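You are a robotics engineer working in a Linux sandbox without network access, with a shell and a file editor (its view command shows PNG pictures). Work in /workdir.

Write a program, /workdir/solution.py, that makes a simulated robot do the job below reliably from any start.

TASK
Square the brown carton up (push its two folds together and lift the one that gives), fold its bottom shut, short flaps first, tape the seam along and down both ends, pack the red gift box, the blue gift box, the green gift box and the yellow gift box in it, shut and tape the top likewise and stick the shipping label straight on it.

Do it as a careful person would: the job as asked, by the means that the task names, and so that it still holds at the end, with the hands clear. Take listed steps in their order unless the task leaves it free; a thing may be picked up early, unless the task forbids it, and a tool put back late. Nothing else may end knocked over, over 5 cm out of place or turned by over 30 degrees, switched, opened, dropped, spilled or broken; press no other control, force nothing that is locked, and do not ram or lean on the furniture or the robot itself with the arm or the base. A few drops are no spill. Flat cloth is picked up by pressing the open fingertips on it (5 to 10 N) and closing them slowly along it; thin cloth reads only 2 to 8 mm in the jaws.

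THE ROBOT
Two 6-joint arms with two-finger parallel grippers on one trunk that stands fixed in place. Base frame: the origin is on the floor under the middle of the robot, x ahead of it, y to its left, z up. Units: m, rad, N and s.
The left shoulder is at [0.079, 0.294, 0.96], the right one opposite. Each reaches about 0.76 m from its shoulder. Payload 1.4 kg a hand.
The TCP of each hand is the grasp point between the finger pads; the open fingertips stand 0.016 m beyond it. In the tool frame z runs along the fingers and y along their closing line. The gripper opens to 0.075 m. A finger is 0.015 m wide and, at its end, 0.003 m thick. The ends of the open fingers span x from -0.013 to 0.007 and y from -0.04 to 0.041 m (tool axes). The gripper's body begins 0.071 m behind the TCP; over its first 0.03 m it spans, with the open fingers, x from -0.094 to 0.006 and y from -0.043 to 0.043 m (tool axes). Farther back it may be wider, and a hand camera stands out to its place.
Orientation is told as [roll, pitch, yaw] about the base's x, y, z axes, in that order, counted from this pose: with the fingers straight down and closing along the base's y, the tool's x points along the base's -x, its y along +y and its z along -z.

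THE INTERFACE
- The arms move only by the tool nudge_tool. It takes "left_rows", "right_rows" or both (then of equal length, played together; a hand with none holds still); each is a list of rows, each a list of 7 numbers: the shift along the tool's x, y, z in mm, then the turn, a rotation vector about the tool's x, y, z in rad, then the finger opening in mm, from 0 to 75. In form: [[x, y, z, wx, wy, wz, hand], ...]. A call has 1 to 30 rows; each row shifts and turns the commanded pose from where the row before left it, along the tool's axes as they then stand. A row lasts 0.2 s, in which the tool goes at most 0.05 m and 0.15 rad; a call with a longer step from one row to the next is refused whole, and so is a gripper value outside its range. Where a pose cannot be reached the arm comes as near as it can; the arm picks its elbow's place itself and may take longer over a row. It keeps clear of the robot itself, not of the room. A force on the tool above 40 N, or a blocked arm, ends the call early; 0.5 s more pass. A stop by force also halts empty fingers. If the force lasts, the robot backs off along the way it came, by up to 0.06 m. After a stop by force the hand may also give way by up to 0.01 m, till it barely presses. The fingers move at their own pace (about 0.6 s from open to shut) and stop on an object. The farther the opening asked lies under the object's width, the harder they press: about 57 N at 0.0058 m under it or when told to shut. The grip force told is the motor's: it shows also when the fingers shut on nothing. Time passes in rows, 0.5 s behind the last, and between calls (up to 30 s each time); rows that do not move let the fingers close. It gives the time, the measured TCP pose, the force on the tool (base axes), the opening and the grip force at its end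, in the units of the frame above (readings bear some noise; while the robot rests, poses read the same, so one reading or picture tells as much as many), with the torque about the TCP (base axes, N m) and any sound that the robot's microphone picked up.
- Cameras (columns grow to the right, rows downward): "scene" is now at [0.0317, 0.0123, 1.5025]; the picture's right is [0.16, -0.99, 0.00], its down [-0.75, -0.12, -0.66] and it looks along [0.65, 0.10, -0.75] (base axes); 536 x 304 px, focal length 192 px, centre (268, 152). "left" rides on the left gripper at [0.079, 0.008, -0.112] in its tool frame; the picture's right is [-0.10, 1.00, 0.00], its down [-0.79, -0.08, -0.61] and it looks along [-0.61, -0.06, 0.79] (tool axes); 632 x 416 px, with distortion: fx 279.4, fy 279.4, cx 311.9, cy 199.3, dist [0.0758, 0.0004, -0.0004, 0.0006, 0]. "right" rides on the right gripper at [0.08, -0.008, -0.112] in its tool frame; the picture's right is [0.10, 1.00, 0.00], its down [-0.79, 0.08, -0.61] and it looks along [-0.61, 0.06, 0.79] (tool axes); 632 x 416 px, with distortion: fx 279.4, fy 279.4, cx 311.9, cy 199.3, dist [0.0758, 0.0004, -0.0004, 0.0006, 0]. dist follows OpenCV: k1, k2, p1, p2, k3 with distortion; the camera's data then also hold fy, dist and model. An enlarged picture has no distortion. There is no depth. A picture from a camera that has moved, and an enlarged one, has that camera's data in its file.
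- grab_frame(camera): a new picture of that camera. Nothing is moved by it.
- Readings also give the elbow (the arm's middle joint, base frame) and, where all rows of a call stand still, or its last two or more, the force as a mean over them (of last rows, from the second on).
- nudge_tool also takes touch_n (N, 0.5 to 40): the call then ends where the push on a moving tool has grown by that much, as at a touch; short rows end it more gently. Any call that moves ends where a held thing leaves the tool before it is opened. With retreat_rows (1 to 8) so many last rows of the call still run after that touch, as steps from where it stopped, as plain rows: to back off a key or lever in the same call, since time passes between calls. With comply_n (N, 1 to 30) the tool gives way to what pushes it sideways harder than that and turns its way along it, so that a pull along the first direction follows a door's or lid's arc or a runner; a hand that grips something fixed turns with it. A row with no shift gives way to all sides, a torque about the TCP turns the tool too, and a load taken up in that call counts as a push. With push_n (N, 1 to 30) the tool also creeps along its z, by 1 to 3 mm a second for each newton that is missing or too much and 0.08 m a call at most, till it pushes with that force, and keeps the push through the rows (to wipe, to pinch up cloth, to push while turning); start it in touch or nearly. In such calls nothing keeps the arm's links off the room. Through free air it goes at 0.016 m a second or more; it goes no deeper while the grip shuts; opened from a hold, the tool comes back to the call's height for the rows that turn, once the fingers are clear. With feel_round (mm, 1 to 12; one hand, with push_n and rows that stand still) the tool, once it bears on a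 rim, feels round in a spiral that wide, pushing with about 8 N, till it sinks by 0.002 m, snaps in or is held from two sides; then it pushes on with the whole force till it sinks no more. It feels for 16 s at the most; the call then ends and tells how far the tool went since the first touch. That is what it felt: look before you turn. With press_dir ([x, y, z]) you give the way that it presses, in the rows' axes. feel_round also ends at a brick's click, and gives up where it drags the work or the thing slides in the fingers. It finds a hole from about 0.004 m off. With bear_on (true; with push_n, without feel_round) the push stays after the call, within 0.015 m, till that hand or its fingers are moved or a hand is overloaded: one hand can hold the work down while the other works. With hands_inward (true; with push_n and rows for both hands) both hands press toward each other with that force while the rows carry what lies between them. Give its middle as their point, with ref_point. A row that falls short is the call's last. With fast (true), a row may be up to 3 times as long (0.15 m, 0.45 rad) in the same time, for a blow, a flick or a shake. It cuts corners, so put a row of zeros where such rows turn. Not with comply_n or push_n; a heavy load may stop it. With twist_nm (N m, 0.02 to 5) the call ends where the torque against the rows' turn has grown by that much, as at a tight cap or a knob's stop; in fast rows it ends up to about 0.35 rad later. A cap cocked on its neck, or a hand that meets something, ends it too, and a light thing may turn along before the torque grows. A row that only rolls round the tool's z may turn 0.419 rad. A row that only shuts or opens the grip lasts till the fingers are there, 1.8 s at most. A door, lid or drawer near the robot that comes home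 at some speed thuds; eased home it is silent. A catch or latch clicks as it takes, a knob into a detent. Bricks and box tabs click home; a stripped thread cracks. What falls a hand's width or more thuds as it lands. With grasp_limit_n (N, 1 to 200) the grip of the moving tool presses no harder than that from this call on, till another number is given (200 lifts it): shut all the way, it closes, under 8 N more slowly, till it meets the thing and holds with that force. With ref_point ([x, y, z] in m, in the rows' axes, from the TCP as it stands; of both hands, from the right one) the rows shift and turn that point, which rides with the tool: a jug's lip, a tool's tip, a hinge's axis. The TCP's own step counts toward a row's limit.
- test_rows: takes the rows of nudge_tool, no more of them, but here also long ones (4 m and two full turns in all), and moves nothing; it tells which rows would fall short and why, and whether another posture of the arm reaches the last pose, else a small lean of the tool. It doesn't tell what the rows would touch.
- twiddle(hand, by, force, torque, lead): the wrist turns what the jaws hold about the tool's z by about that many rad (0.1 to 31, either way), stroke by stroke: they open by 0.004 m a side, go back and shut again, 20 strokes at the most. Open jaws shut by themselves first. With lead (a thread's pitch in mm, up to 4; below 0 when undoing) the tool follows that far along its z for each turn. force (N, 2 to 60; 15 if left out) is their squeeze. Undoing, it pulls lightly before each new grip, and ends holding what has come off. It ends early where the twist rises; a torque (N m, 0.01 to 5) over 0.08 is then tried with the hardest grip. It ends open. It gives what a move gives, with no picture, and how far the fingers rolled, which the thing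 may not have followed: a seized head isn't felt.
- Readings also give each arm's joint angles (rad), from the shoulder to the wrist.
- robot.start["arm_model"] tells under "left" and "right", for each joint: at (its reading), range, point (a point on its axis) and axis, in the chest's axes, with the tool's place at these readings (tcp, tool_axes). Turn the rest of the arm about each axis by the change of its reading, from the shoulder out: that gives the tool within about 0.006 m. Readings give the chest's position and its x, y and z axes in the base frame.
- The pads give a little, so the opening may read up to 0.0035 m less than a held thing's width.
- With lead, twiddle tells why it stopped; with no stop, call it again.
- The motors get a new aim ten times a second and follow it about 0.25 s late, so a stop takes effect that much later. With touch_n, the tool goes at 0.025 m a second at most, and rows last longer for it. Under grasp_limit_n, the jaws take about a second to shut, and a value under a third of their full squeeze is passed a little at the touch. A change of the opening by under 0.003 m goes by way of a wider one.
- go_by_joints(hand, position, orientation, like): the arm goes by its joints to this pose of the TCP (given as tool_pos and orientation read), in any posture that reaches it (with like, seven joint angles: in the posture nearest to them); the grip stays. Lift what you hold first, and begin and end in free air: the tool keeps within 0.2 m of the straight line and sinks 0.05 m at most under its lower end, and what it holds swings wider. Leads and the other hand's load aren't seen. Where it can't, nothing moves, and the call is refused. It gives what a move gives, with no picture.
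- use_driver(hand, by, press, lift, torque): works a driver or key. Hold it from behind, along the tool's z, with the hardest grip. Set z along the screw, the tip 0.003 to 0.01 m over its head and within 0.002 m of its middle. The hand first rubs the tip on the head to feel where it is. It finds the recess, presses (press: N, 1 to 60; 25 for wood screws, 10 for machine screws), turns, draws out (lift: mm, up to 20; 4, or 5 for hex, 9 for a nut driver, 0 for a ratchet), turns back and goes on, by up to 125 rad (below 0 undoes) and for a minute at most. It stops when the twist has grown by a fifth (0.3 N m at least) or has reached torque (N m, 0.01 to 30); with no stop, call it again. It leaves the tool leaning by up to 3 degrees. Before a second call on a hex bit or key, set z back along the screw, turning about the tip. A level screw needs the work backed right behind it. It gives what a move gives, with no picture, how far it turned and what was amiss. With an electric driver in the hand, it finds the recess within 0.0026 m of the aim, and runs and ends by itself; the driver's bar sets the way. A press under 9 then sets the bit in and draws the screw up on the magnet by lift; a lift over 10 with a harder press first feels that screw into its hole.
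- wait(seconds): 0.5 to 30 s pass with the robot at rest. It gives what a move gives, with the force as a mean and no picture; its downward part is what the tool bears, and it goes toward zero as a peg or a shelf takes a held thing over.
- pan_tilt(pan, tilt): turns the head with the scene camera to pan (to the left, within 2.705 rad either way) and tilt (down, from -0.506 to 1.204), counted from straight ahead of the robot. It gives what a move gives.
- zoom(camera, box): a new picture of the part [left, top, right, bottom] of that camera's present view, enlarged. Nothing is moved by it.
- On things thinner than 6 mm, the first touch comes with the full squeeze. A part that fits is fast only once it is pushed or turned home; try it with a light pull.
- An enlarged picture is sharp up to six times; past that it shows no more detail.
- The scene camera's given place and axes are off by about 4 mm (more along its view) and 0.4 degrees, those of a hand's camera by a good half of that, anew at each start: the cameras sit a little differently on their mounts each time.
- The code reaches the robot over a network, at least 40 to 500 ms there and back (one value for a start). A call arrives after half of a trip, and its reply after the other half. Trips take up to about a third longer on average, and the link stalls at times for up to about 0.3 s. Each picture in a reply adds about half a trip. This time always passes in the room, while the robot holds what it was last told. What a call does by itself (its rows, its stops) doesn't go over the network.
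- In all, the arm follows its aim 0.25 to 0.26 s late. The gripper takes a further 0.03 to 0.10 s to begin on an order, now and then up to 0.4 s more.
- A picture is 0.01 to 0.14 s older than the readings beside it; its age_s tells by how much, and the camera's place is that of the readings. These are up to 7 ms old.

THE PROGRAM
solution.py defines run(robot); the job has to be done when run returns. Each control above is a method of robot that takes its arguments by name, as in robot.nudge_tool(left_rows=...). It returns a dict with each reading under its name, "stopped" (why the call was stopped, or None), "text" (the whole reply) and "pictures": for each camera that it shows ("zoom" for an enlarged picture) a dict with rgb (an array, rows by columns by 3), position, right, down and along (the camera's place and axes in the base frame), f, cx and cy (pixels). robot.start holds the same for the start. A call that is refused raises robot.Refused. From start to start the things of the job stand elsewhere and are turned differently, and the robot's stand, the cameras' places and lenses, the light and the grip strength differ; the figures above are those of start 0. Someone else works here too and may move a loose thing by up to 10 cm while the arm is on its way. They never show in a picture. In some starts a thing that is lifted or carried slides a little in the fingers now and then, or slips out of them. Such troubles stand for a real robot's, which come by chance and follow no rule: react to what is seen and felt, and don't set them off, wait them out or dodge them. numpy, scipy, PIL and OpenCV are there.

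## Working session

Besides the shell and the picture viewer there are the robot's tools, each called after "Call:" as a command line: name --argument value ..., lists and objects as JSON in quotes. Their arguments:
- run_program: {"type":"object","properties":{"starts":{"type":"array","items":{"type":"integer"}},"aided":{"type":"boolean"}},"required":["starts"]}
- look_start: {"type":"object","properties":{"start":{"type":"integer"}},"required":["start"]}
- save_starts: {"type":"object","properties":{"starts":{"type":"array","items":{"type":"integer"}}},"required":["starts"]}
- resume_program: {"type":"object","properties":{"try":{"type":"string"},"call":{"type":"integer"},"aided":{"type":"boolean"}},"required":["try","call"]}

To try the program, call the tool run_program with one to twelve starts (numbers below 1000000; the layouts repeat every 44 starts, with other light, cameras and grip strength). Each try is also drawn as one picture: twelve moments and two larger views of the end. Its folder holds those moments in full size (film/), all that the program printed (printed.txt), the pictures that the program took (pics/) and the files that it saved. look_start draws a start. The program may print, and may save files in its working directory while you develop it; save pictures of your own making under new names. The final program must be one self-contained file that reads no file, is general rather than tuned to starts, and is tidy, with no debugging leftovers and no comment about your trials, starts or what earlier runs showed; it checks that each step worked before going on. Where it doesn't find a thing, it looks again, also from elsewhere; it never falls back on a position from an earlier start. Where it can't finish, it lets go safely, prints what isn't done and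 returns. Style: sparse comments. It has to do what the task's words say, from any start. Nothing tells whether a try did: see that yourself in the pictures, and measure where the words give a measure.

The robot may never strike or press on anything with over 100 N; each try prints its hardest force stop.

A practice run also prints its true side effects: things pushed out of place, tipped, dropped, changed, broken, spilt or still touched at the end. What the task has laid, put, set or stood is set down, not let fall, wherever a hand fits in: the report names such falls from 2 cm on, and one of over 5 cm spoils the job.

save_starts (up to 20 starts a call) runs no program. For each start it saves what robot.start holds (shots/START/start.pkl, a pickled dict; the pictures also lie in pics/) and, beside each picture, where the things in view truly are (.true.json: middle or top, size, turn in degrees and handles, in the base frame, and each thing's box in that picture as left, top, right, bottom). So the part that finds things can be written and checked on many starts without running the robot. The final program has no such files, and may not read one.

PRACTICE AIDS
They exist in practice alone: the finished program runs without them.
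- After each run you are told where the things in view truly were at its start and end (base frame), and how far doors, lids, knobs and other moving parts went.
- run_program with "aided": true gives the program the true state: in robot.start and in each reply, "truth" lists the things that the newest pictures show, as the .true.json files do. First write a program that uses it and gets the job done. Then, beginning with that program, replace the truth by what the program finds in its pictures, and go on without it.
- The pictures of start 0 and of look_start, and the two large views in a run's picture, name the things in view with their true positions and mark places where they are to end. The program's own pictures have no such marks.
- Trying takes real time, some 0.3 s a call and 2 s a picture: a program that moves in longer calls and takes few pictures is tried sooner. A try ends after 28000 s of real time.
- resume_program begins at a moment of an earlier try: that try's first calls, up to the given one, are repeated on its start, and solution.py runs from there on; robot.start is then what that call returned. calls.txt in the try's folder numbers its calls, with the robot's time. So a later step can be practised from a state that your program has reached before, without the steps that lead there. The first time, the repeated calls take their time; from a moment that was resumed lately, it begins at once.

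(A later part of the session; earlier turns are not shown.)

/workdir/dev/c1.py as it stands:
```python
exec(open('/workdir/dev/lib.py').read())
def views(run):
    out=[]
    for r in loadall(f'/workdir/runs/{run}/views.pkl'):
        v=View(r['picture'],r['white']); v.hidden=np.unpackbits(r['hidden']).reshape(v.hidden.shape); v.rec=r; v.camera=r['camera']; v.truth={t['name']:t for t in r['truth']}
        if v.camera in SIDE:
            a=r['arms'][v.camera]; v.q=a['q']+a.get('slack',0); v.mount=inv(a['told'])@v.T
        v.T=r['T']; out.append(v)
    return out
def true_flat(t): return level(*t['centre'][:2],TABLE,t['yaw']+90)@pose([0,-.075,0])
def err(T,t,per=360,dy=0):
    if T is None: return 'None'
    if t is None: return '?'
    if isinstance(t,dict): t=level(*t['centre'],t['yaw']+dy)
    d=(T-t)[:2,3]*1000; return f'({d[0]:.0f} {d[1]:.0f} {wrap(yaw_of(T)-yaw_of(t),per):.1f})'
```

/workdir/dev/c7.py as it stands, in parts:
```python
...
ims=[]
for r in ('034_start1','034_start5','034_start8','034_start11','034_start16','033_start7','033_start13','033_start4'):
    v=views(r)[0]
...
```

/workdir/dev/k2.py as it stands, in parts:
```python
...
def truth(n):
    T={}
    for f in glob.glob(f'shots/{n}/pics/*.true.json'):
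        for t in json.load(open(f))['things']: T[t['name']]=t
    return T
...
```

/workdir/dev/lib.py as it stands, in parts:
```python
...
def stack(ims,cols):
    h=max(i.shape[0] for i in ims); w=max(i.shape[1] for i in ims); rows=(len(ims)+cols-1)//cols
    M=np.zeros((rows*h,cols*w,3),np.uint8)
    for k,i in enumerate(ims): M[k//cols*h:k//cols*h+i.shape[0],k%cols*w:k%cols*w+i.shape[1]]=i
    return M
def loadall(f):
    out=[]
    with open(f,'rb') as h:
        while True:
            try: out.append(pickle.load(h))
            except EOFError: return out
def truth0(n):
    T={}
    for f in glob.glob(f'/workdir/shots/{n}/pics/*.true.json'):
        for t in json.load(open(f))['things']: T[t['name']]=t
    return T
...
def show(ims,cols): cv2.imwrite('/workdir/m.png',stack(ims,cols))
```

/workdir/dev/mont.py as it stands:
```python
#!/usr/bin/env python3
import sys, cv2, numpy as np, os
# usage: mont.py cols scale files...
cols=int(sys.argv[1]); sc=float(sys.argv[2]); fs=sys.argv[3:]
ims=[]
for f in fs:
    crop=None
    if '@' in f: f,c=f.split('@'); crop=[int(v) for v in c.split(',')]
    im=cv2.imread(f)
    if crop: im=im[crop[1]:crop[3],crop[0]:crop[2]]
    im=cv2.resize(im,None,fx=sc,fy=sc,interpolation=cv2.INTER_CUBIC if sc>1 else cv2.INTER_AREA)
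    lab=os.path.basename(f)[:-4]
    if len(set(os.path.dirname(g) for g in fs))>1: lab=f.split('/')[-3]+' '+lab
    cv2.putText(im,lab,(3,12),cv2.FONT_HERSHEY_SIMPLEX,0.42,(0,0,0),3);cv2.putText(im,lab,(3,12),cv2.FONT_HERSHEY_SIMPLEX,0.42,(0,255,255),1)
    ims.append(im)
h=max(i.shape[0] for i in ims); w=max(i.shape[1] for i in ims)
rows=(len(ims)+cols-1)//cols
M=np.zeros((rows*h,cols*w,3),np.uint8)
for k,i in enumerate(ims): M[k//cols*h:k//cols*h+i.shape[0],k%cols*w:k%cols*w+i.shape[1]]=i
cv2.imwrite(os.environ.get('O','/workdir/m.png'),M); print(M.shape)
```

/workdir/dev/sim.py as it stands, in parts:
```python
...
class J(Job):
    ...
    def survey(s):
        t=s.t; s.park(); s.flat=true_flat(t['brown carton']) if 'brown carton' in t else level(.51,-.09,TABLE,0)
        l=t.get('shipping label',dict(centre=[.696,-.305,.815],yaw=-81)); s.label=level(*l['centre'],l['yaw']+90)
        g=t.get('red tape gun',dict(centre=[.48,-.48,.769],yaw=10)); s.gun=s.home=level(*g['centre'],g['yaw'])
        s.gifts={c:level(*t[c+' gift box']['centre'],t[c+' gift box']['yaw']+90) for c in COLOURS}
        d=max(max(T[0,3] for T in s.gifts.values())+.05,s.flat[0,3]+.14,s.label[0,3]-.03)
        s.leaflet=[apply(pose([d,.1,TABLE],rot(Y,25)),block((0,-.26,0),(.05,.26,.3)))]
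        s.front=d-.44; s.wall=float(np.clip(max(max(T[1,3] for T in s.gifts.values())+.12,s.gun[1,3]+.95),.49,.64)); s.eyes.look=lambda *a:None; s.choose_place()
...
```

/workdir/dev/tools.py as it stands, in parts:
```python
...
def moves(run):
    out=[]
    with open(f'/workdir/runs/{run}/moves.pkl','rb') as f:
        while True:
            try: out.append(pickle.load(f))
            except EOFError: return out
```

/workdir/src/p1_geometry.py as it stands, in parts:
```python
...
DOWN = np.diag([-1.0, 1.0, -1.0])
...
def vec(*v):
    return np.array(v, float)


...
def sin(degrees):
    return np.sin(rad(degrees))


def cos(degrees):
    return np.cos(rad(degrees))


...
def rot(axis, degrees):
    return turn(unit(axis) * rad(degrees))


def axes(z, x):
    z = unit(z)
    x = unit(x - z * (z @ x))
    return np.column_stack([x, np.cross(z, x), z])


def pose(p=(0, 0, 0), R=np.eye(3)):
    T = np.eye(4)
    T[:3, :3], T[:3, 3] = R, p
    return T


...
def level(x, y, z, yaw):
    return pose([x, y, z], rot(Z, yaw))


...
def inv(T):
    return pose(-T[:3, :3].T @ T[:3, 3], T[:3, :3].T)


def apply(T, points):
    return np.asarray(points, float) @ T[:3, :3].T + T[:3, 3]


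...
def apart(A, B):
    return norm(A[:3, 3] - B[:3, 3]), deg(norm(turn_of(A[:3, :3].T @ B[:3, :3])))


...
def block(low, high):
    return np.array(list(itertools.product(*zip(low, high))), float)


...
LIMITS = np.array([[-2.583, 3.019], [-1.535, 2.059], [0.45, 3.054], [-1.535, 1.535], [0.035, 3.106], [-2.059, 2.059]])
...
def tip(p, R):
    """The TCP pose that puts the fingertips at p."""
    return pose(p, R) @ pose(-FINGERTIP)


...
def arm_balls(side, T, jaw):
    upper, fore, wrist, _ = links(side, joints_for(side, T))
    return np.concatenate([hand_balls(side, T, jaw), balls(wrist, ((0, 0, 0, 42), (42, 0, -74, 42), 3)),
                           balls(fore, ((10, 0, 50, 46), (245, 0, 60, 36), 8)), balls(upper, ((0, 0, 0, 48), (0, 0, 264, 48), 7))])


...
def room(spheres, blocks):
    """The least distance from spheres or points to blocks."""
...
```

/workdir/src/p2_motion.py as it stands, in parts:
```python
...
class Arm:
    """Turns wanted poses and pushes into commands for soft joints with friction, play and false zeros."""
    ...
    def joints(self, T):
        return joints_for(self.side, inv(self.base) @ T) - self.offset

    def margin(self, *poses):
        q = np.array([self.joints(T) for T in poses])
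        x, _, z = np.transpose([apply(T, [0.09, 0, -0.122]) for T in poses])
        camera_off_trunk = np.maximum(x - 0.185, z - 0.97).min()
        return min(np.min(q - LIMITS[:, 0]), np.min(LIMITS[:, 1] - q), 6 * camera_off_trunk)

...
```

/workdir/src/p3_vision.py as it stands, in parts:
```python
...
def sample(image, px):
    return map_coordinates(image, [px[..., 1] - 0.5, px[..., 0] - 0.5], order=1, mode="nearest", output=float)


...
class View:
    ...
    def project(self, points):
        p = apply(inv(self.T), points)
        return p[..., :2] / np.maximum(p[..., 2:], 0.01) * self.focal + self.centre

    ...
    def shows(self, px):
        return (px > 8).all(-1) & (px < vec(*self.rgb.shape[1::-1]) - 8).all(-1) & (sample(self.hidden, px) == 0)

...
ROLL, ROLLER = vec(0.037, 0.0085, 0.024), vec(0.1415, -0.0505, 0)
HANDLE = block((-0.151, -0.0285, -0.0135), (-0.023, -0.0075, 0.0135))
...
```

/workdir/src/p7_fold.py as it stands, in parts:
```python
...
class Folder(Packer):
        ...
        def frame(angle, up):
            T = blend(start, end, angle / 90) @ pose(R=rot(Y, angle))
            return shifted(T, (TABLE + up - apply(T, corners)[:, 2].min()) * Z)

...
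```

View /workdir/start0/pics/000_scene.png

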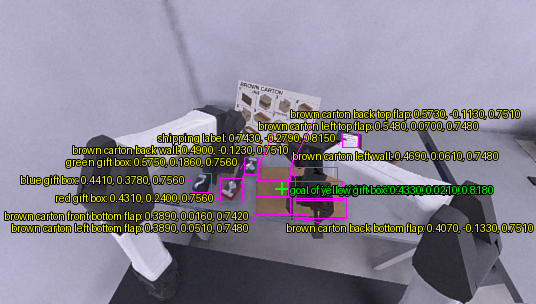

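```bash
cd /workdir && ls runs/032_start2/pics | grep png | tr '\n' ' '; cat runs/032_start2/notes.txt | cut -c1-260 | tail -70
```

```text
106_scene.png 138_zoom.png 139_left.png 145_zoom.png 146_left.png 150_zoom.png 151_left.png 156_zoom.png 157_left.png 159_zoom.png 160_left.png 164_zoom.png 165_left.png  t176.7 r (450 -58 974) e(1 -1 -1)(0 0 0) F(-4 -1 -1) w0.0
 t179.3 r (445 -55 913) e(-0 -5 -2)(-0 2 -1) F(-2 -3 11) w0.0
## r bbf 90, fbf -1, lbf 90, rbf 90
 t180.9 l (346 32 1005) e(-1 -1 -2)(-0 0 -1) F(-2 2 -1) w0.0
 t182.5 l (351 34 985) e(3 1 -5)(1 1 1) F(-1 -0 11) w0.0
 t193.7 l (383 -35 921) e(4 1 1)(-0 -0 1) F(1 2 6) w0.0
## left bbf 90, fbf 83, lbf 90, rbf 90
 t195.9 l (371 -13 982) e(1 2 -1)(0 -0 -0) F(-1 -1 -2) w0.0
 t199.8 l (331 -45 981) e(-2 -1 -3)(-0 1 -1) F(-1 4 -1) w75.0
## off bbf 90, fbf 42, lbf 90, rbf 90
 t202.6 l (338 -47 921) e(5 -2 7)(-1 -2 -0) F(-1 0 12) w75.0
## hold bbf 90, fbf 88, lbf 90, rbf 90
 t208.4 r (334 -417 868) e(-2 2 -1)(0 0 -0) F(2 -1 1) w59.6
 t211.9 r (332 -417 756) e(-3 2 -3)(-0 1 0) F(-1 1 -2) w59.6
 t214.4 r (333 -416 757) e(-3 3 -3)(1 0 0) F(-2 2 1) w22.0
 t217.8 r (330 -416 855) e(-6 4 -4)(1 2 -0) F(1 -1 -4) w21.8
 t224.3 r (441 -3 1119) e(-6 -4 -14)(-2 1 0) F(-4 -0 -7) w21.8
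 t227.7 r (441 -4 1023) e(-6 -3 -5)(-1 2 -0) F(-0 0 -3) w21.8
 t231.2 r (424 -13 1028) e(6 3 6)(1 -1 0) F(6 4 -1) w21.8
## on roller [-132.   -0.  -39.] F [-7.3 -0.3 -1.3]
 t233.2 r (417 -15 1049) e(-9 4 3)(1 2 1) F(0 0 -5) w21.8
## up roller [-119.   -7.  -22.] F [-0.6 -0.1 -5.4]
 t235.1 r (415 -16 1063) e(-14 2 -5)(1 3 1) F(0 1 -6) w21.8
## up roller [-114.   -8.  -10.] F [-0.9 -0.8 -5.5]
 t237.8 r (401 -21 1076) e(-14 2 -10)(0 3 1) F(6 1 -0) w21.8
## corner roller [-98.  -8.   2.] F [-5.6  1.2 -0.3]
 t239.8 r (381 -30 1077) e(-15 1 -9)(0 3 1) F(4 1 2) w21.8
## top roller [-77.  -8.   3.] F [-3.5  0.9  2.1]
 t242.5 r (362 -43 1077) e(-7 -0 -10)(-0 3 0) F(6 2 0) w21.8
## top roller [-53.  -3.   2.] F [-6.4  0.9  0.4]
 t244.0 l (325 -36 929) e(-8 9 -16)(4 1 -1) F(-0 0 -2) w75.0
   > heard: rip
## free bbf 90, fbf 90, lbf 90, rbf 90
 t248.7 l (382 80 965) e(0 3 -4)(1 0 1) F(-4 1 -0) w75.0
## free bbf 90, fbf 89, rtg [0.4, -0.016, 1.054] y31 t92
[ 0.4103 -0.0141  0.8612] [-0.8944 -0.4472  0.0014] [-0.0015 -0.     -1.    ]
## free roller [-46.  -4.   4.] F [-3.3  0.5  2.1]
 t253.2 l (386 42 925) e(4 5 6)(-0 0 2) F(-1 5 18) w74.8
 t257.1 r (313 -74 1074) e(2 -14 -11)(-2 2 -2) F(5 -1 2) w21.8
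   > heard: rip, rip
## mid roller [ 4. 14.  1.] F [-4.1  2.9  2.1]
   > heard: rip, rip
 t265.7 r (192 -124 1067) e(-13 -3 -11)(-1 3 -0) F(2 1 2) w21.8
   > heard: rip
## end bbf 90, fbf 90, rtg [0.237, -0.095, 1.046] y29 t90
[ 0.4144 -0.0221  0.8611] [-0.8944 -0.4472  0.0014] [-0.0007 -0.0017 -1.    ]
## end roller [123.  -3.   1.] F [-2.4  0.2  2.2]
 t270.4 r (174 -137 1032) e(-6 -15 -22)(-3 3 -2) F(-0 -1 -3) w21.8
## corner roller [137.  11. -27.] F [ 0.7  0.8 -2.8]
 t274.1 r (172 -139 979) e(-6 -15 -23)(-4 3 -1) F(-2 -0 -2) w21.8
## down bbf 90, fbf 90, rtg [0.222, -0.114, 0.957] y25 t87
[ 0.4143 -0.0224  0.8611] [-0.8958 -0.4444  0.0013] [-0.0011 -0.0007 -1.    ]
## down roller [137.  11. -78.] F [ 1.7 -0.5 -2.4]
 t277.8 r (193 -129 989) e(-7 -16 -23)(-4 3 -1) F(-3 -0 -5) w21.8
## 45 roller [142.  12. -88.] F [ 2.8 -0.9 -4.6]
 t280.8 r (213 -113 1016) e(-31 -8 -12)(-1 6 -0) F(-9 -6 1) w21.8
   > heard: snap
## 58 roller [163.  -6. -82.] F [10.7  0.9  1.3]
 t283.7 r (235 -97 1037) e(-45 2 11)(1 7 0) F(-13 -8 8) w21.8
## 70 bbf 90, fbf 90, rtg [0.258, -0.08, 0.982] y34 t92
[ 0.4144 -0.0222  0.8611] [-0.8939 -0.4483  0.0014] [-0.0006 -0.002  -1.    ]
## 70 roller [177. -21. -69.] F [15.1  2.   8.5]
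 t288.0 r (259 -81 1051) e(-57 12 37)(3 9 -1) F(-13 -9 14) w21.8
## 80 bbf 90, fbf 90, rtg [0.271, -0.069, 0.991] y35 t91
[ 0.4144 -0.0221  0.8611] [-0.8944 -0.4472  0.0014] [-0.0007 -0.0017 -1.    ]
## 80 roller [186. -36. -53.] F [15.8  2.2 14.2]
 t299.5 r (135 -152 1030) e(-5 -2 -1)(-1 1 -0) F(1 1 -2) w21.8
## away bbf 90, fbf 90, rtg [0.183, -0.135, 0.998] y16 t83
[ 0.4154 -0.0231  0.8611] [-0.8944 -0.4472  0.0014] [-0.0007 -0.0017 -1.    ]
## away roller [195.  -1. -41.] F [-1.6 -0.  -2.2]
```

View /workdir/runs/032_start2/film.png

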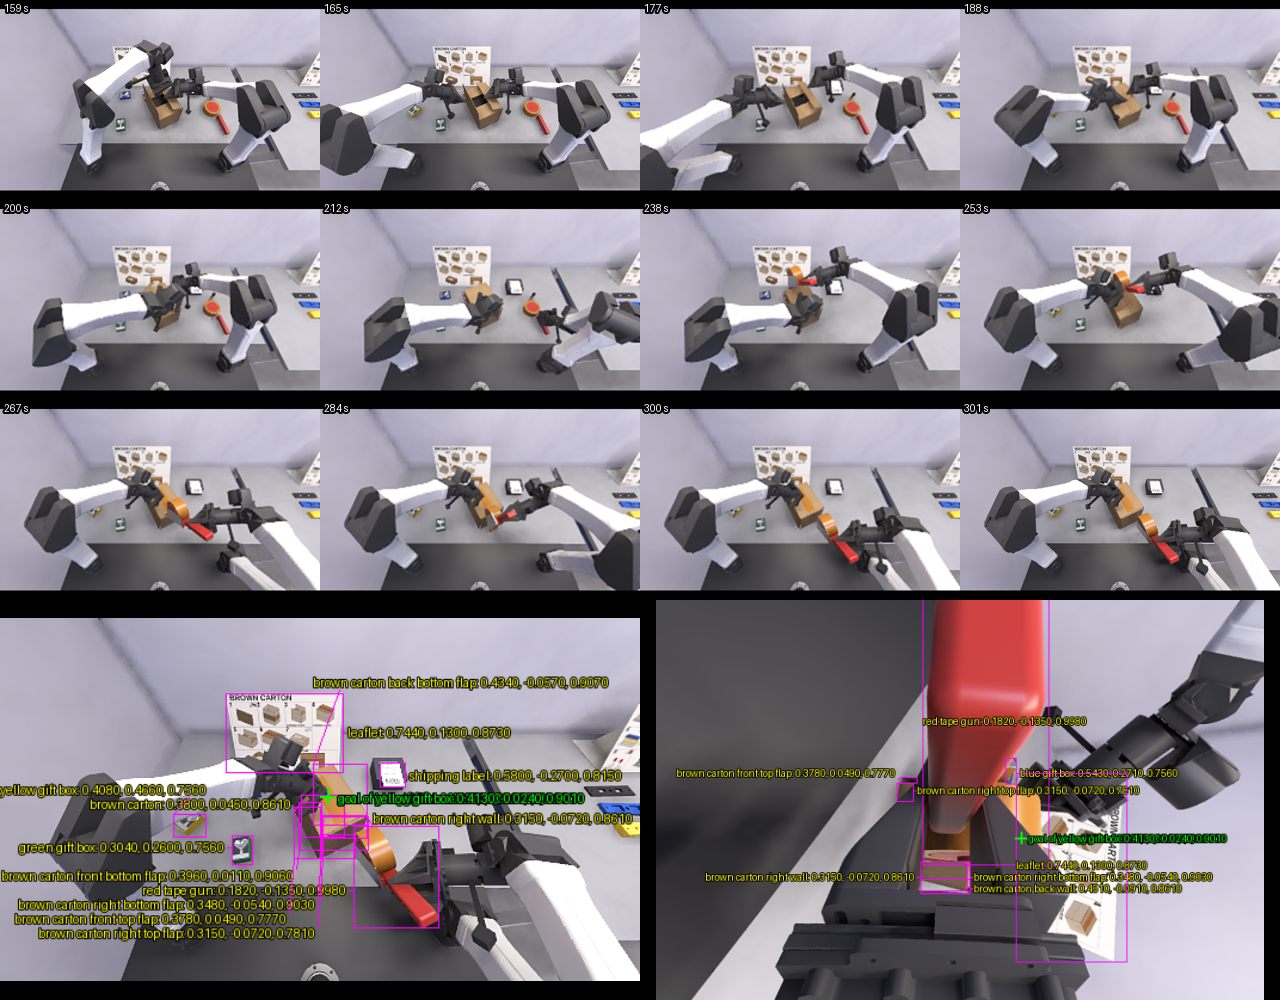

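```bash
cd /workdir && P=runs/032_start2/pics; python3 dev/mont.py 3 0.8 $P/138_zoom.png $P/145_zoom.png $P/164_zoom.png $P/139_left.png $P/151_left.png $P/165_left.png; grep -l -i leaflet runs/*/notes.txt | head -3; ls runs/003_start0/pics runs/002_start1/pics runs/004_start0/pics | grep png | tr '\n' ' '
```

```text
(666, 1518, 3)
000_left.png 000_right.png 000_scene.png 000_left.png 000_right.png 000_scene.png 000_left.png 000_right.png 000_scene.png 008_zoom.png 009_zoom.png 010_zoom.png 011_zoom.png 
```

View /workdir/m.png

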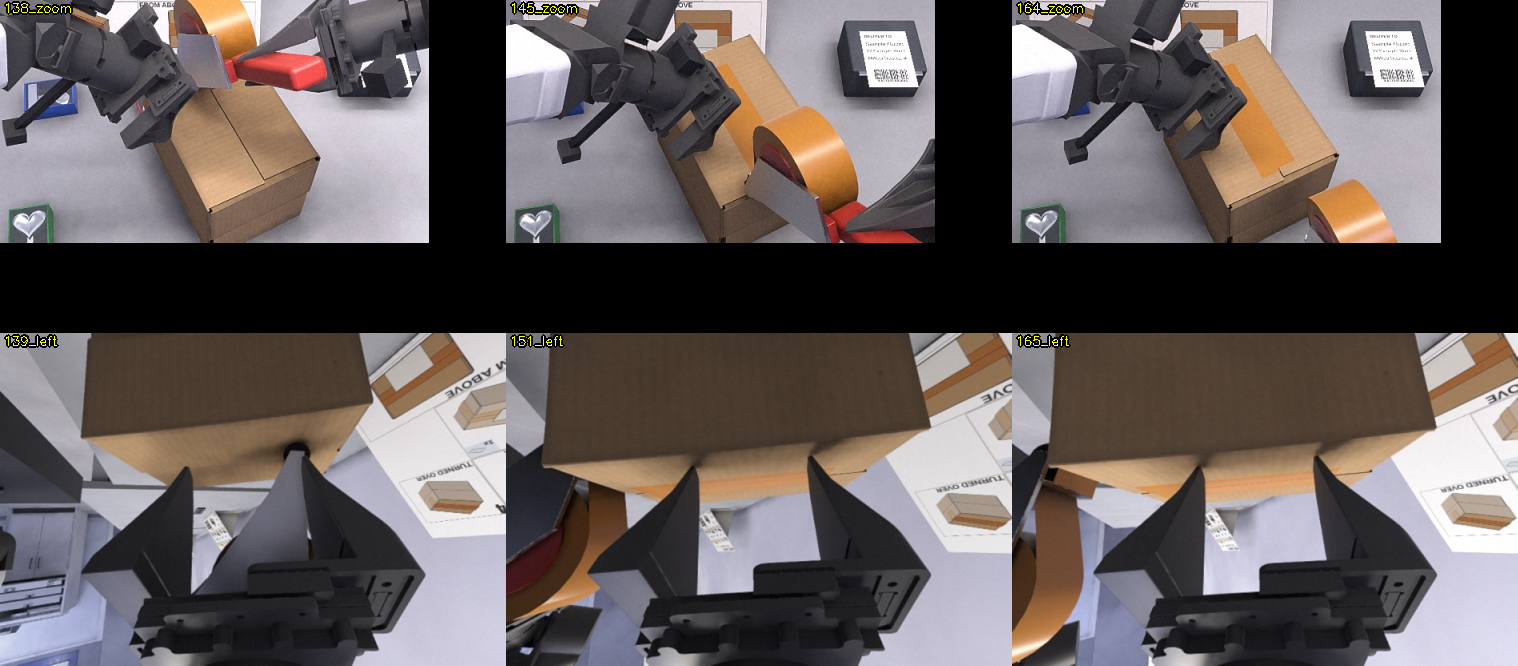

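```bash
cd /workdir && OMP_NUM_THREADS=1 python3 - <<'E'
exec(open('dev/c1.py').read())
m=loadall('runs/035_start1/moves.pkl')
for t in m[-1]['truth']:
    print({k:v for k,v in t.items() if k not in('box',)})
E
python3 dev/mont.py 2 1.3 runs/004_start0/pics/00[89]_zoom.png runs/004_start0/pics/01[01]_zoom.png
```

```text
{'name': 'brown carton', 'centre': [0.383, 0.056, 0.861], 'size': [0.22, 0.091, 0.004], 'yaw': -156.0, 'tilt': 90, 'foot_top_z': [0.816, 0.907]}
{'name': 'red gift box', 'centre': [0.552, 0.451, 0.756], 'size': [0.056, 0.08, 0.032], 'yaw': -92.0, 'tilt': 0, 'foot_top_z': [0.74, 0.772]}
{'name': 'brown carton inside', 'top': [0.414, -0.014, 0.901], 'size': [0.208, 0.138], 'yaw': -156.0}
{'name': 'blue gift box', 'centre': [0.428, 0.309, 0.756], 'size': [0.056, 0.08, 0.032], 'yaw': 133.0, 'tilt': 0, 'foot_top_z': [0.74, 0.772]}
{'name': 'green gift box', 'centre': [0.353, 0.45, 0.756], 'size': [0.056, 0.08, 0.032], 'yaw': -91.0, 'tilt': 0, 'foot_top_z': [0.74, 0.772]}
{'name': 'yellow gift box', 'centre': [0.55, 0.336, 0.756], 'size': [0.056, 0.08, 0.032], 'yaw': -150.0, 'tilt': 0, 'foot_top_z': [0.74, 0.772]}
{'name': 'shipping label', 'centre': [0.68, -0.37, 0.815], 'size': [0.076, 0.114, 0.0], 'yaw': -90.0, 'tilt': 0, 'foot_top_z': [0.814, 0.816]}
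{'name': 'brown carton right bottom flap', 'centre': [0.349, -0.042, 0.903], 'handles': [[0.365, -0.007, 0.903]], 'moves': 'turns', 'axis': [-0.44, 0.9, 0.0], 'pivot': [0.314, -0.059, 0.903], 'now': 90.0, 'shut_open': [90.0, 0.0]}
{'name': 'brown carton right wall', 'centre': [0.315, -0.059, 0.861], 'moves': 'turns', 'axis': [0.0, 0.0, 1.0], 'pivot': [0.283, 0.009, 0.861], 'now': 91.6, 'shut_open': [90.0, 0.0]}
{'name': 'brown carton front bottom flap', 'centre': [0.399, 0.021, 0.907], 'handles': [[0.443, 0.009, 0.907]], 'moves': 'turns', 'axis': [0.91, 0.41, 0.0], 'pivot': [0.383, 0.056, 0.907], 'now': 90.3, 'shut_open': [90.0, 0.0]}
{'name': 'brown carton back bottom flap', 'centre': [0.434, -0.047, 0.907], 'handles': [[0.39, -0.035, 0.907]], 'moves': 'turns', 'axis': [-0.91, -0.41, 0.0], 'pivot': [0.45, -0.082, 0.907], 'now': 89.8, 'shut_open': [90.0, 0.0]}
{'name': 'brown carton back wall', 'centre': [0.45, -0.082, 0.861], 'moves': 'turns', 'axis': [0.0, 0.0, 1.0], 'pivot': [0.349, -0.125, 0.861], 'now': 88.4, 'shut_open': [90.0, 0.0]}
{'name': 'brown carton right top flap', 'centre': [0.315, -0.059, 0.781], 'handles': [[0.315, -0.059, 0.752]], 'moves': 'turns', 'axis': [0.44, -0.9, 0.0], 'pivot': [0.314, -0.059, 0.82], 'now': -0.0, 'shut_open': [90.0, 0.0]}
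{'name': 'brown carton left bottom flap', 'centre': [0.484, 0.016, 0.903], 'handles': [[0.468, -0.018, 0.903]], 'moves': 'turns', 'axis': [0.44, -0.9, 0.0], 'pivot': [0.518, 0.033, 0.903], 'now': 90.0, 'shut_open': [90.0, 0.0]}
{'name': 'brown carton front top flap', 'centre': [0.384, 0.055, 0.778], 'handles': [[0.384, 0.054, 0.748]], 'moves': 'turns', 'axis': [-0.91, -0.41, 0.0], 'pivot': [0.383, 0.056, 0.816], 'now': 2.3, 'shut_open': [90.0, 0.0]}
{'name': 'brown carton back top flap', 'centre': [0.45, -0.082, 0.778], 'handles': [[0.45, -0.082, 0.748]], 'moves': 'turns', 'axis': [0.91, 0.41, 0.0], 'pivot': [0.45, -0.082, 0.816], 'now': -0.2, 'shut_open': [90.0, 0.0]}
(790, 1394, 3)
```

View /workdir/m.png

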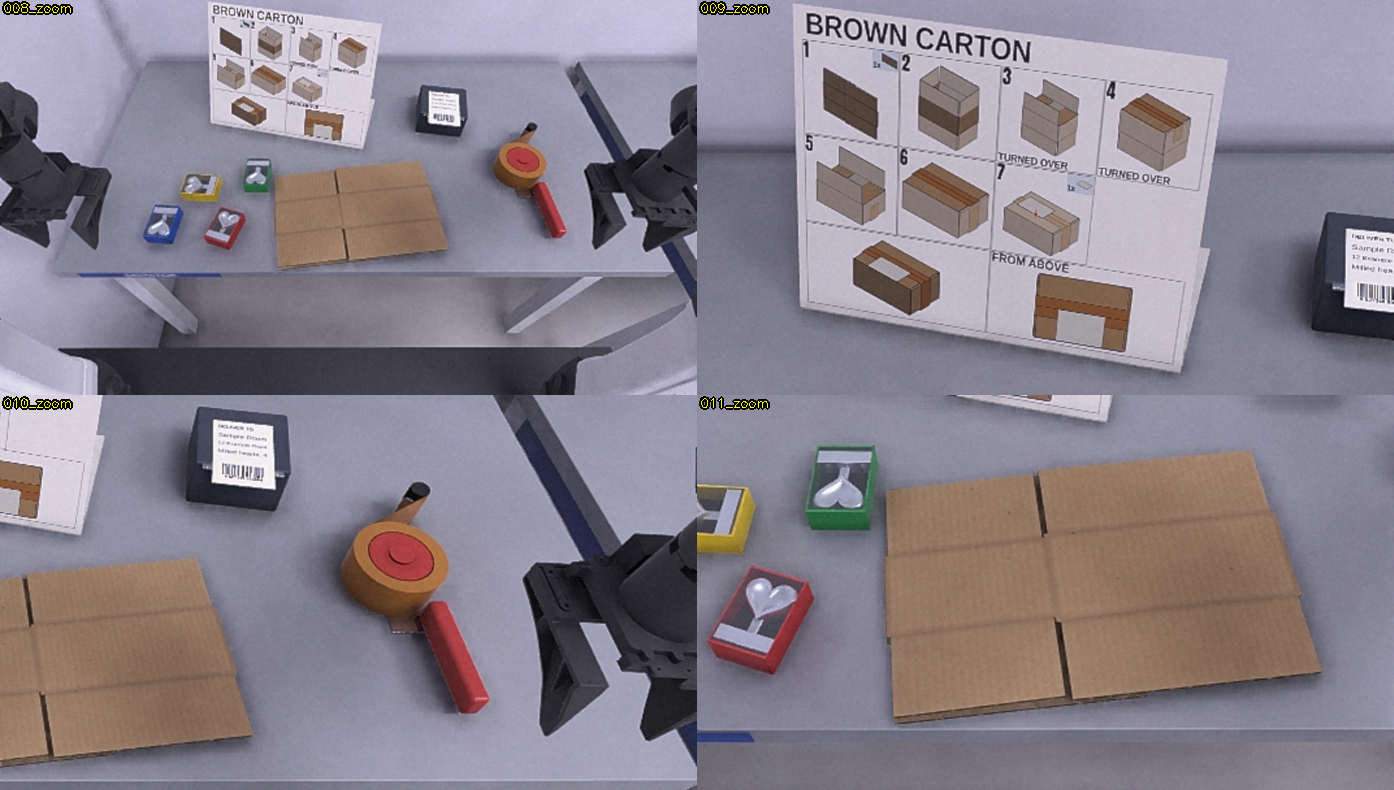

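```bash
cd /workdir && OMP_NUM_THREADS=1 python3 - <<'E'
exec(open('dev/c1.py').read())
ims=[]
for run in ('034_start3','034_start6','034_start16','035_start13'):
  got={}
  for v in views(run):
    t=v.truth.get('red tape gun')
    if not t: continue
    G=level(*t['centre'],t['yaw'])
    px=v.project(apply(G,[[.15,-.05,-.027],[0,0,-.027]]))
    if not v.shows(px).all(): continue
    sc=v.focal[0]/apart(v.T,G)[0]; side=apply(inv(G),v.T[:3,3])
    k=v.camera
    key=(-side[1]/side[2] if k!='scene' else sc)
    if k not in got or key>got[k][0]: got[k]=(key,v,G,side)
  for k,(sc,v,G,side) in got.items():
    if k=='left': continue
    xs,ys=np.meshgrid(np.arange(-.06,.18,.0005),np.arange(.08,-.09,-.0005))
    P=np.stack([xs,ys,xs*0-.027],-1); px=v.project(apply(G,P))
    im=np.stack([sample(v.rgb[...,c],px) for c in (2,1,0)],-1).clip(0,255).astype(np.uint8).copy()
    for x in range(-50,180,50):
        for y in range(-50,80,50): cv2.circle(im,(int((x+60)*2),int((80-y)*2)),2,(0,255,0),-1)
    cv2.putText(im,f'{k} {side.round(2)}',(3,12),0,.42,(0,255,255),1); ims.append(im)
print(t); show(ims,3)
E
```

```text
None
```

View /workdir/m.png

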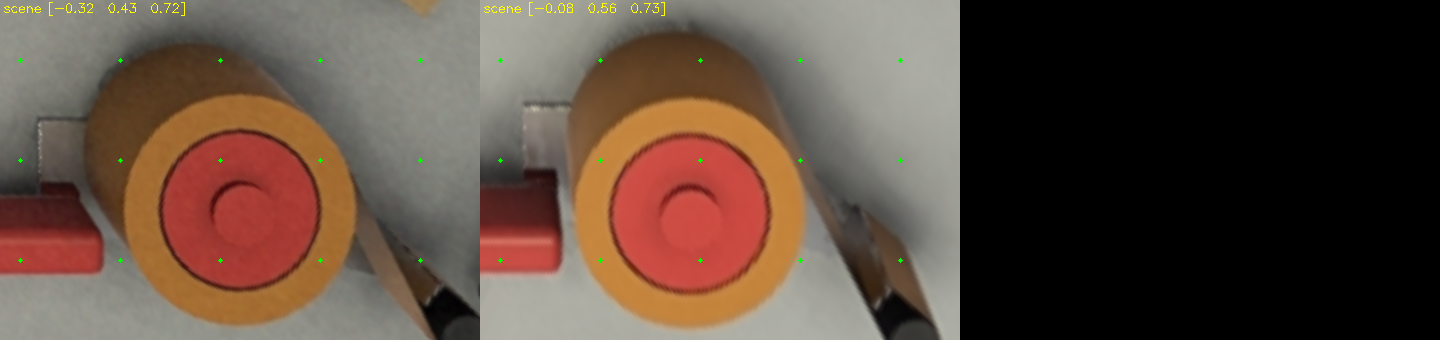

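```bash
cd /workdir && cat > dev/k4.py <<'E'
exec(open('dev/c1.py').read())
st=pickle.load(open('shots/1/start.pkl','rb')); R=Arm('right',st); L=Arm('left',st)
def gun_at(frame,u,w,p,v=0): return frame@pose([u,v,w],axes(Y,vec(-cos(p),0,-sin(p))))@pose(-ROLLER)
path=[(-.15,.05,80),(-.15,-.05,80),(-.125,-.05,80),(-.125,0,75),(-.11,.012,65),(0,.012,50),(.11,.012,38),(.1255,-.055,35),(.1255,-.055,55),(.16,-.055,50)]
for lean in (40,30,20,10,0):
  G=tip([-.04,-.018,-.02],rot(Y,-lean)@DOWN)
  for yaw in (25,):
   for x,y in ((.42,-.02),(.37,-.02),(.42,.04)):
    for top in (.908,.835):
        F=level(x,y,top,yaw+180)
        print(lean,yaw,x,y,top,' '.join(f'{R.margin(gun_at(F,*p)@G):.2f}' for p in path))
for n in range(20):
    g=truth0(n).get('red tape gun')
    if g: print(n,g['centre'][:2],g['yaw'],end='; ')
E
OMP_NUM_THREADS=1 python3 dev/k4.py
```

```text
40 25 0.42 -0.02 0.908 -0.26 -0.21 -0.21 -0.21 -0.14 0.58 0.46 0.27 0.56 0.51
40 25 0.42 -0.02 0.835 -0.21 -0.21 -0.21 -0.21 0.46 0.58 0.32 0.03 0.46 0.28
40 25 0.37 -0.02 0.908 -0.26 -0.21 -0.21 -0.21 0.35 0.61 0.50 0.19 0.55 0.43
40 25 0.37 -0.02 0.835 -0.21 -0.21 0.11 0.22 0.57 0.61 0.22 -0.10 0.29 0.15
40 25 0.42 0.04 0.908 -0.21 -0.21 -0.21 -0.21 -0.21 0.45 0.43 0.17 0.43 0.42
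40 25 0.42 0.04 0.835 -0.21 -0.21 -0.21 -0.21 0.42 0.45 0.26 -0.04 0.43 0.20
30 25 0.42 -0.02 0.908 -0.29 -0.21 -0.21 -0.21 -0.21 0.39 0.29 0.26 0.39 0.36
30 25 0.42 -0.02 0.835 -0.21 -0.21 -0.21 -0.21 0.39 0.39 0.29 0.16 0.39 0.36
30 25 0.37 -0.02 0.908 -0.28 -0.21 -0.21 -0.21 0.34 0.41 0.31 0.22 0.40 0.36
30 25 0.37 -0.02 0.835 -0.21 -0.21 0.07 0.21 0.46 0.41 0.25 -0.01 0.33 0.18
30 25 0.42 0.04 0.908 -0.21 -0.21 -0.21 -0.21 -0.21 0.48 0.48 0.19 0.48 0.43
30 25 0.42 0.04 0.835 -0.21 -0.21 -0.21 -0.21 0.38 0.48 0.28 0.03 0.46 0.22
20 25 0.42 -0.02 0.908 -0.37 -0.22 -0.24 -0.26 -0.21 0.23 0.18 0.17 0.26 0.25
20 25 0.42 -0.02 0.835 -0.26 -0.21 -0.21 -0.21 0.20 0.23 0.18 0.11 0.26 0.25
20 25 0.37 -0.02 0.908 -0.32 -0.21 -0.21 -0.21 0.26 0.24 0.18 0.17 0.25 0.24
20 25 0.37 -0.02 0.835 -0.21 -0.21 -0.21 0.11 0.29 0.24 0.18 0.11 0.25 0.24
20 25 0.42 0.04 0.908 -0.21 -0.21 -0.21 -0.21 -0.21 0.30 0.28 0.24 0.29 0.29
20 25 0.42 0.04 0.835 -0.21 -0.21 -0.21 -0.21 0.30 0.30 0.28 0.11 0.29 0.28
10 25 0.42 -0.02 0.908 -0.59 -0.44 -0.47 -0.51 -0.48 -0.06 -0.23 0.02 -0.00 -0.05
10 25 0.42 -0.02 0.835 -0.49 -0.33 -0.35 -0.40 -0.35 0.11 0.07 0.04 0.18 0.21
10 25 0.37 -0.02 0.908 -0.49 -0.33 -0.36 -0.39 -0.08 0.10 -0.10 0.14 0.15 0.06
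10 25 0.37 -0.02 0.835 -0.37 -0.21 -0.22 -0.26 0.12 0.10 0.12 0.04 0.15 0.18
10 25 0.42 0.04 0.908 -0.21 -0.21 -0.21 -0.21 -0.21 0.12 0.11 0.10 0.12 0.11
10 25 0.42 0.04 0.835 -0.21 -0.21 -0.21 -0.21 0.13 0.12 0.11 0.04 0.12 0.11
0 25 0.42 -0.02 0.908 -1.58 -1.43 -1.43 -1.51 -1.54 -1.03 -0.65 -0.35 -0.54 -0.42
0 25 0.42 -0.02 0.835 -1.47 -1.32 -1.32 -1.40 -1.41 -0.83 -0.39 -0.12 -0.32 -0.17
0 25 0.37 -0.02 0.908 -1.59 -1.43 -1.44 -1.53 -1.55 -0.89 -0.57 -0.23 -0.43 -0.31
0 25 0.37 -0.02 0.835 -1.48 -1.32 -1.31 -1.40 -1.42 -0.67 -0.27 -0.04 -0.17 -0.01
0 25 0.42 0.04 0.908 -1.57 -1.43 -1.43 -1.51 -1.53 -1.11 -0.68 -0.39 -0.58 -0.45
0 25 0.42 0.04 0.835 -1.47 -1.32 -1.32 -1.40 -1.41 -0.91 -0.44 -0.17 -0.38 -0.22
2 [0.384, -0.381] 10.0; 4 [0.44, -0.559] -8.0; 7 [0.417, -0.368] 11.0; 8 [0.434, -0.381] 10.0; 15 [0.484, -0.481] 10.0; 16 [0.493, -0.259] 25.0; 18 [0.518, -0.532] -3.0; 
```

```bash
cd /workdir && cat > dev/k4.py <<'E'
exec(open('dev/c1.py').read())
st=pickle.load(open('shots/1/start.pkl','rb')); R=Arm('right',st); L=Arm('left',st)
def gun_at(frame,u,w,p,v=0): return frame@pose([u,v,w],axes(Y,vec(-cos(p),0,-sin(p))))@pose(-ROLLER)
path=[(-.135,-.045,78),(-.125,-.015,70),(-.11,.012,55),(0,.012,50),(.11,.012,45),(.1255,-.05,42),(.1255,-.05,55),(.15,-.05,50)]
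body=[block((-.2,-.42,0),(.14,.42,.94)),block((-.05,-.05,0),(.05,.05,1.5)),block((0,-.36,.9),(.13,-.24,1.03))]
def score(G,x,y,yaw):
    m=9
    for top in (.908,.835):
        for p in path:
            g=gun_at(level(x,y,top,yaw+180),*p); T=g@G
            q=R.joints(T); m=min(m,np.min(q-LIMITS[:,0]),np.min(LIMITS[:,1]-q))
            if m<-.1: return m
            m=min(m,5*room(arm_balls('right',T,22)[:-15],body),5*room(apply(g,HANDLE),body))
    return m
yaws=range(-90,91,15)
print(' '*22,' '.join(f'{a:4d}' for a in yaws))
for lean,flip in ((45,0),(40,0),(25,0),(0,0),(-25,0),(40,180),(60,180),(0,180)):
  G=tip([-.04,-.018,-.02],rot(Y,-lean)@rot(Z,flip)@DOWN)
  for x,y in ((.42,-.12),(.42,-.05),(.42,.02),(.36,-.12),(.36,-.05),(.36,.02)):
      s=[score(G,x,y,a) for a in yaws]
      print(f'{lean:4d}{flip:4d} {x:6.2f}{y:6.2f} ',' '.join(f'{v*100:4.0f}' if v>-.1 else '   .' for v in s))
E
OMP_NUM_THREADS=1 python3 dev/k4.py
```

```text
                        -90  -75  -60  -45  -30  -15    0   15   30   45   60   75   90
  45   0   0.42 -0.12     .    .    .    .    .    .    .    .    .    .    .    .    .
  45   0   0.42 -0.05     .    .    .    .    .    .    .    .    .    .    .    .    .
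  45   0   0.42  0.02     .    .    .    .    .    .    .    .    .    .    .    .    .
  45   0   0.36 -0.12     .    .    .    .    .    .    .    .    .    .    .    .    .
  45   0   0.36 -0.05     .    .    .    .    .    .    .    .    .    .    .    .    .
  45   0   0.36  0.02     .    .    .    .    .    .    .    .    .    .    .    .    .
  40   0   0.42 -0.12     .    .    .    .    .    .    .    .    .    .    .    .    .
  40   0   0.42 -0.05     .    .    .    .    .    .    .    .    .    .    .    .    .
  40   0   0.42  0.02     .    .    .    .    .    .    .    .    .    .    .    .    .
  40   0   0.36 -0.12     .    .    .    .    .    .    .    .    .    .    .    .    .
  40   0   0.36 -0.05     .    .    .    .    .    .    .    .    .    .    .    .    .
  40   0   0.36  0.02     .    .    .    .    .    .    .    .    .    .    .    .    .
  25   0   0.42 -0.12     .    .    .    .    .    .    .    .    .    .    .    .    .
  25   0   0.42 -0.05     .    .    .    .    .    .    .    .    .    .    .    .    .
  25   0   0.42  0.02     .    .    .    .    .    .    .    .    .    .    .    .    .
  25   0   0.36 -0.12     .    .    .    .    .    .    .    .    .    .    .    .    .
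  25   0   0.36 -0.05     .    .    .    .    .    .    .    .    .    .    .    .    .
  25   0   0.36  0.02     .    .    .    .    .    .    .    .    .    .    .    .    .
   0   0   0.42 -0.12     .    .    .    .    .    .    .    .    .    .    .    .    .
   0   0   0.42 -0.05     .    .    .    .    .    .    .    .    .    .    .    .    .
   0   0   0.42  0.02     .    .    .    .    .    .    .    .    .    .    .    .    .
   0   0   0.36 -0.12     .    .    .    .    .    .    .    .    .    .    .    .    .
   0   0   0.36 -0.05     .    .    .    .    .    .    .    .    .    .    .    .    .
   0   0   0.36  0.02     .    .    .    .    .    .    .    .    .    .    .    .    .
 -25   0   0.42 -0.12     .    .    .    .    .    .    .    .    .    .    .    .    .
 -25   0   0.42 -0.05     .    .    .    .    .    .    .    .    .    .    .    .    .
 -25   0   0.42  0.02     .    .    .    .    .    .    .    .    .    .    .    .    .
 -25   0   0.36 -0.12     .    .    .    .    .    .    .    .    .    .    .    .    .
 -25   0   0.36 -0.05     .    .    .    .    .    .    .    .    .    .    .    .    .
 -25   0   0.36  0.02     .    .    .    .    .    .    .    .    .    .    .    .    .
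  40 180   0.42 -0.12     .    .    8   -4    .   -5    .    .    .    .    .    .    .
  40 180   0.42 -0.05     .    .    .   -3    .    .    .    .    .    .    .    .    .
  40 180   0.42  0.02     .    .    .   -3  -10    .    .    .    .    .    .    .    .
  40 180   0.36 -0.12     .    .   -3    .    .    .    .    .    .    .    .    .    .
  40 180   0.36 -0.05     .    .    .   -5    .    .    .    .    .    .    .    .    .
  40 180   0.36  0.02     .    .    .   -5    .    .    .    .    .    .    .    .    .
  60 180   0.42 -0.12     .    .    .    3    .    .    .    .    .    .    .    .    .
  60 180   0.42 -0.05     .    .    .    .   -3    .    .    .    .    .    .    .    .
  60 180   0.42  0.02     .    .    .    .    .    .    .    .    .    .    .    .    .
  60 180   0.36 -0.12     .    .    .    .    .    .    .    .    .    .    .    .    .
  60 180   0.36 -0.05     .    .    .    .  -10    .    .    .    .    .    .    .    .
  60 180   0.36  0.02     .    .    .    .    .    .    .    .    .    .    .    .    .
   0 180   0.42 -0.12     7   -4    .    .    .    .    .    .    .    .    .    .    .
   0 180   0.42 -0.05    15   -4    .    .    .    .    .    .    .    .    .    .    .
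   0 180   0.42  0.02     .   -4    .    .    .    .    .    .    .    .    .    .    .
   0 180   0.36 -0.12     .    .    .    .    .    .    .    .    .    .    .    .    .
   0 180   0.36 -0.05    -9    .    .    .    .    .    .    .    .    .    .    .    .
   0 180   0.36  0.02     .    .    .    .    .    .    .    .    .    .    .    .    .
```

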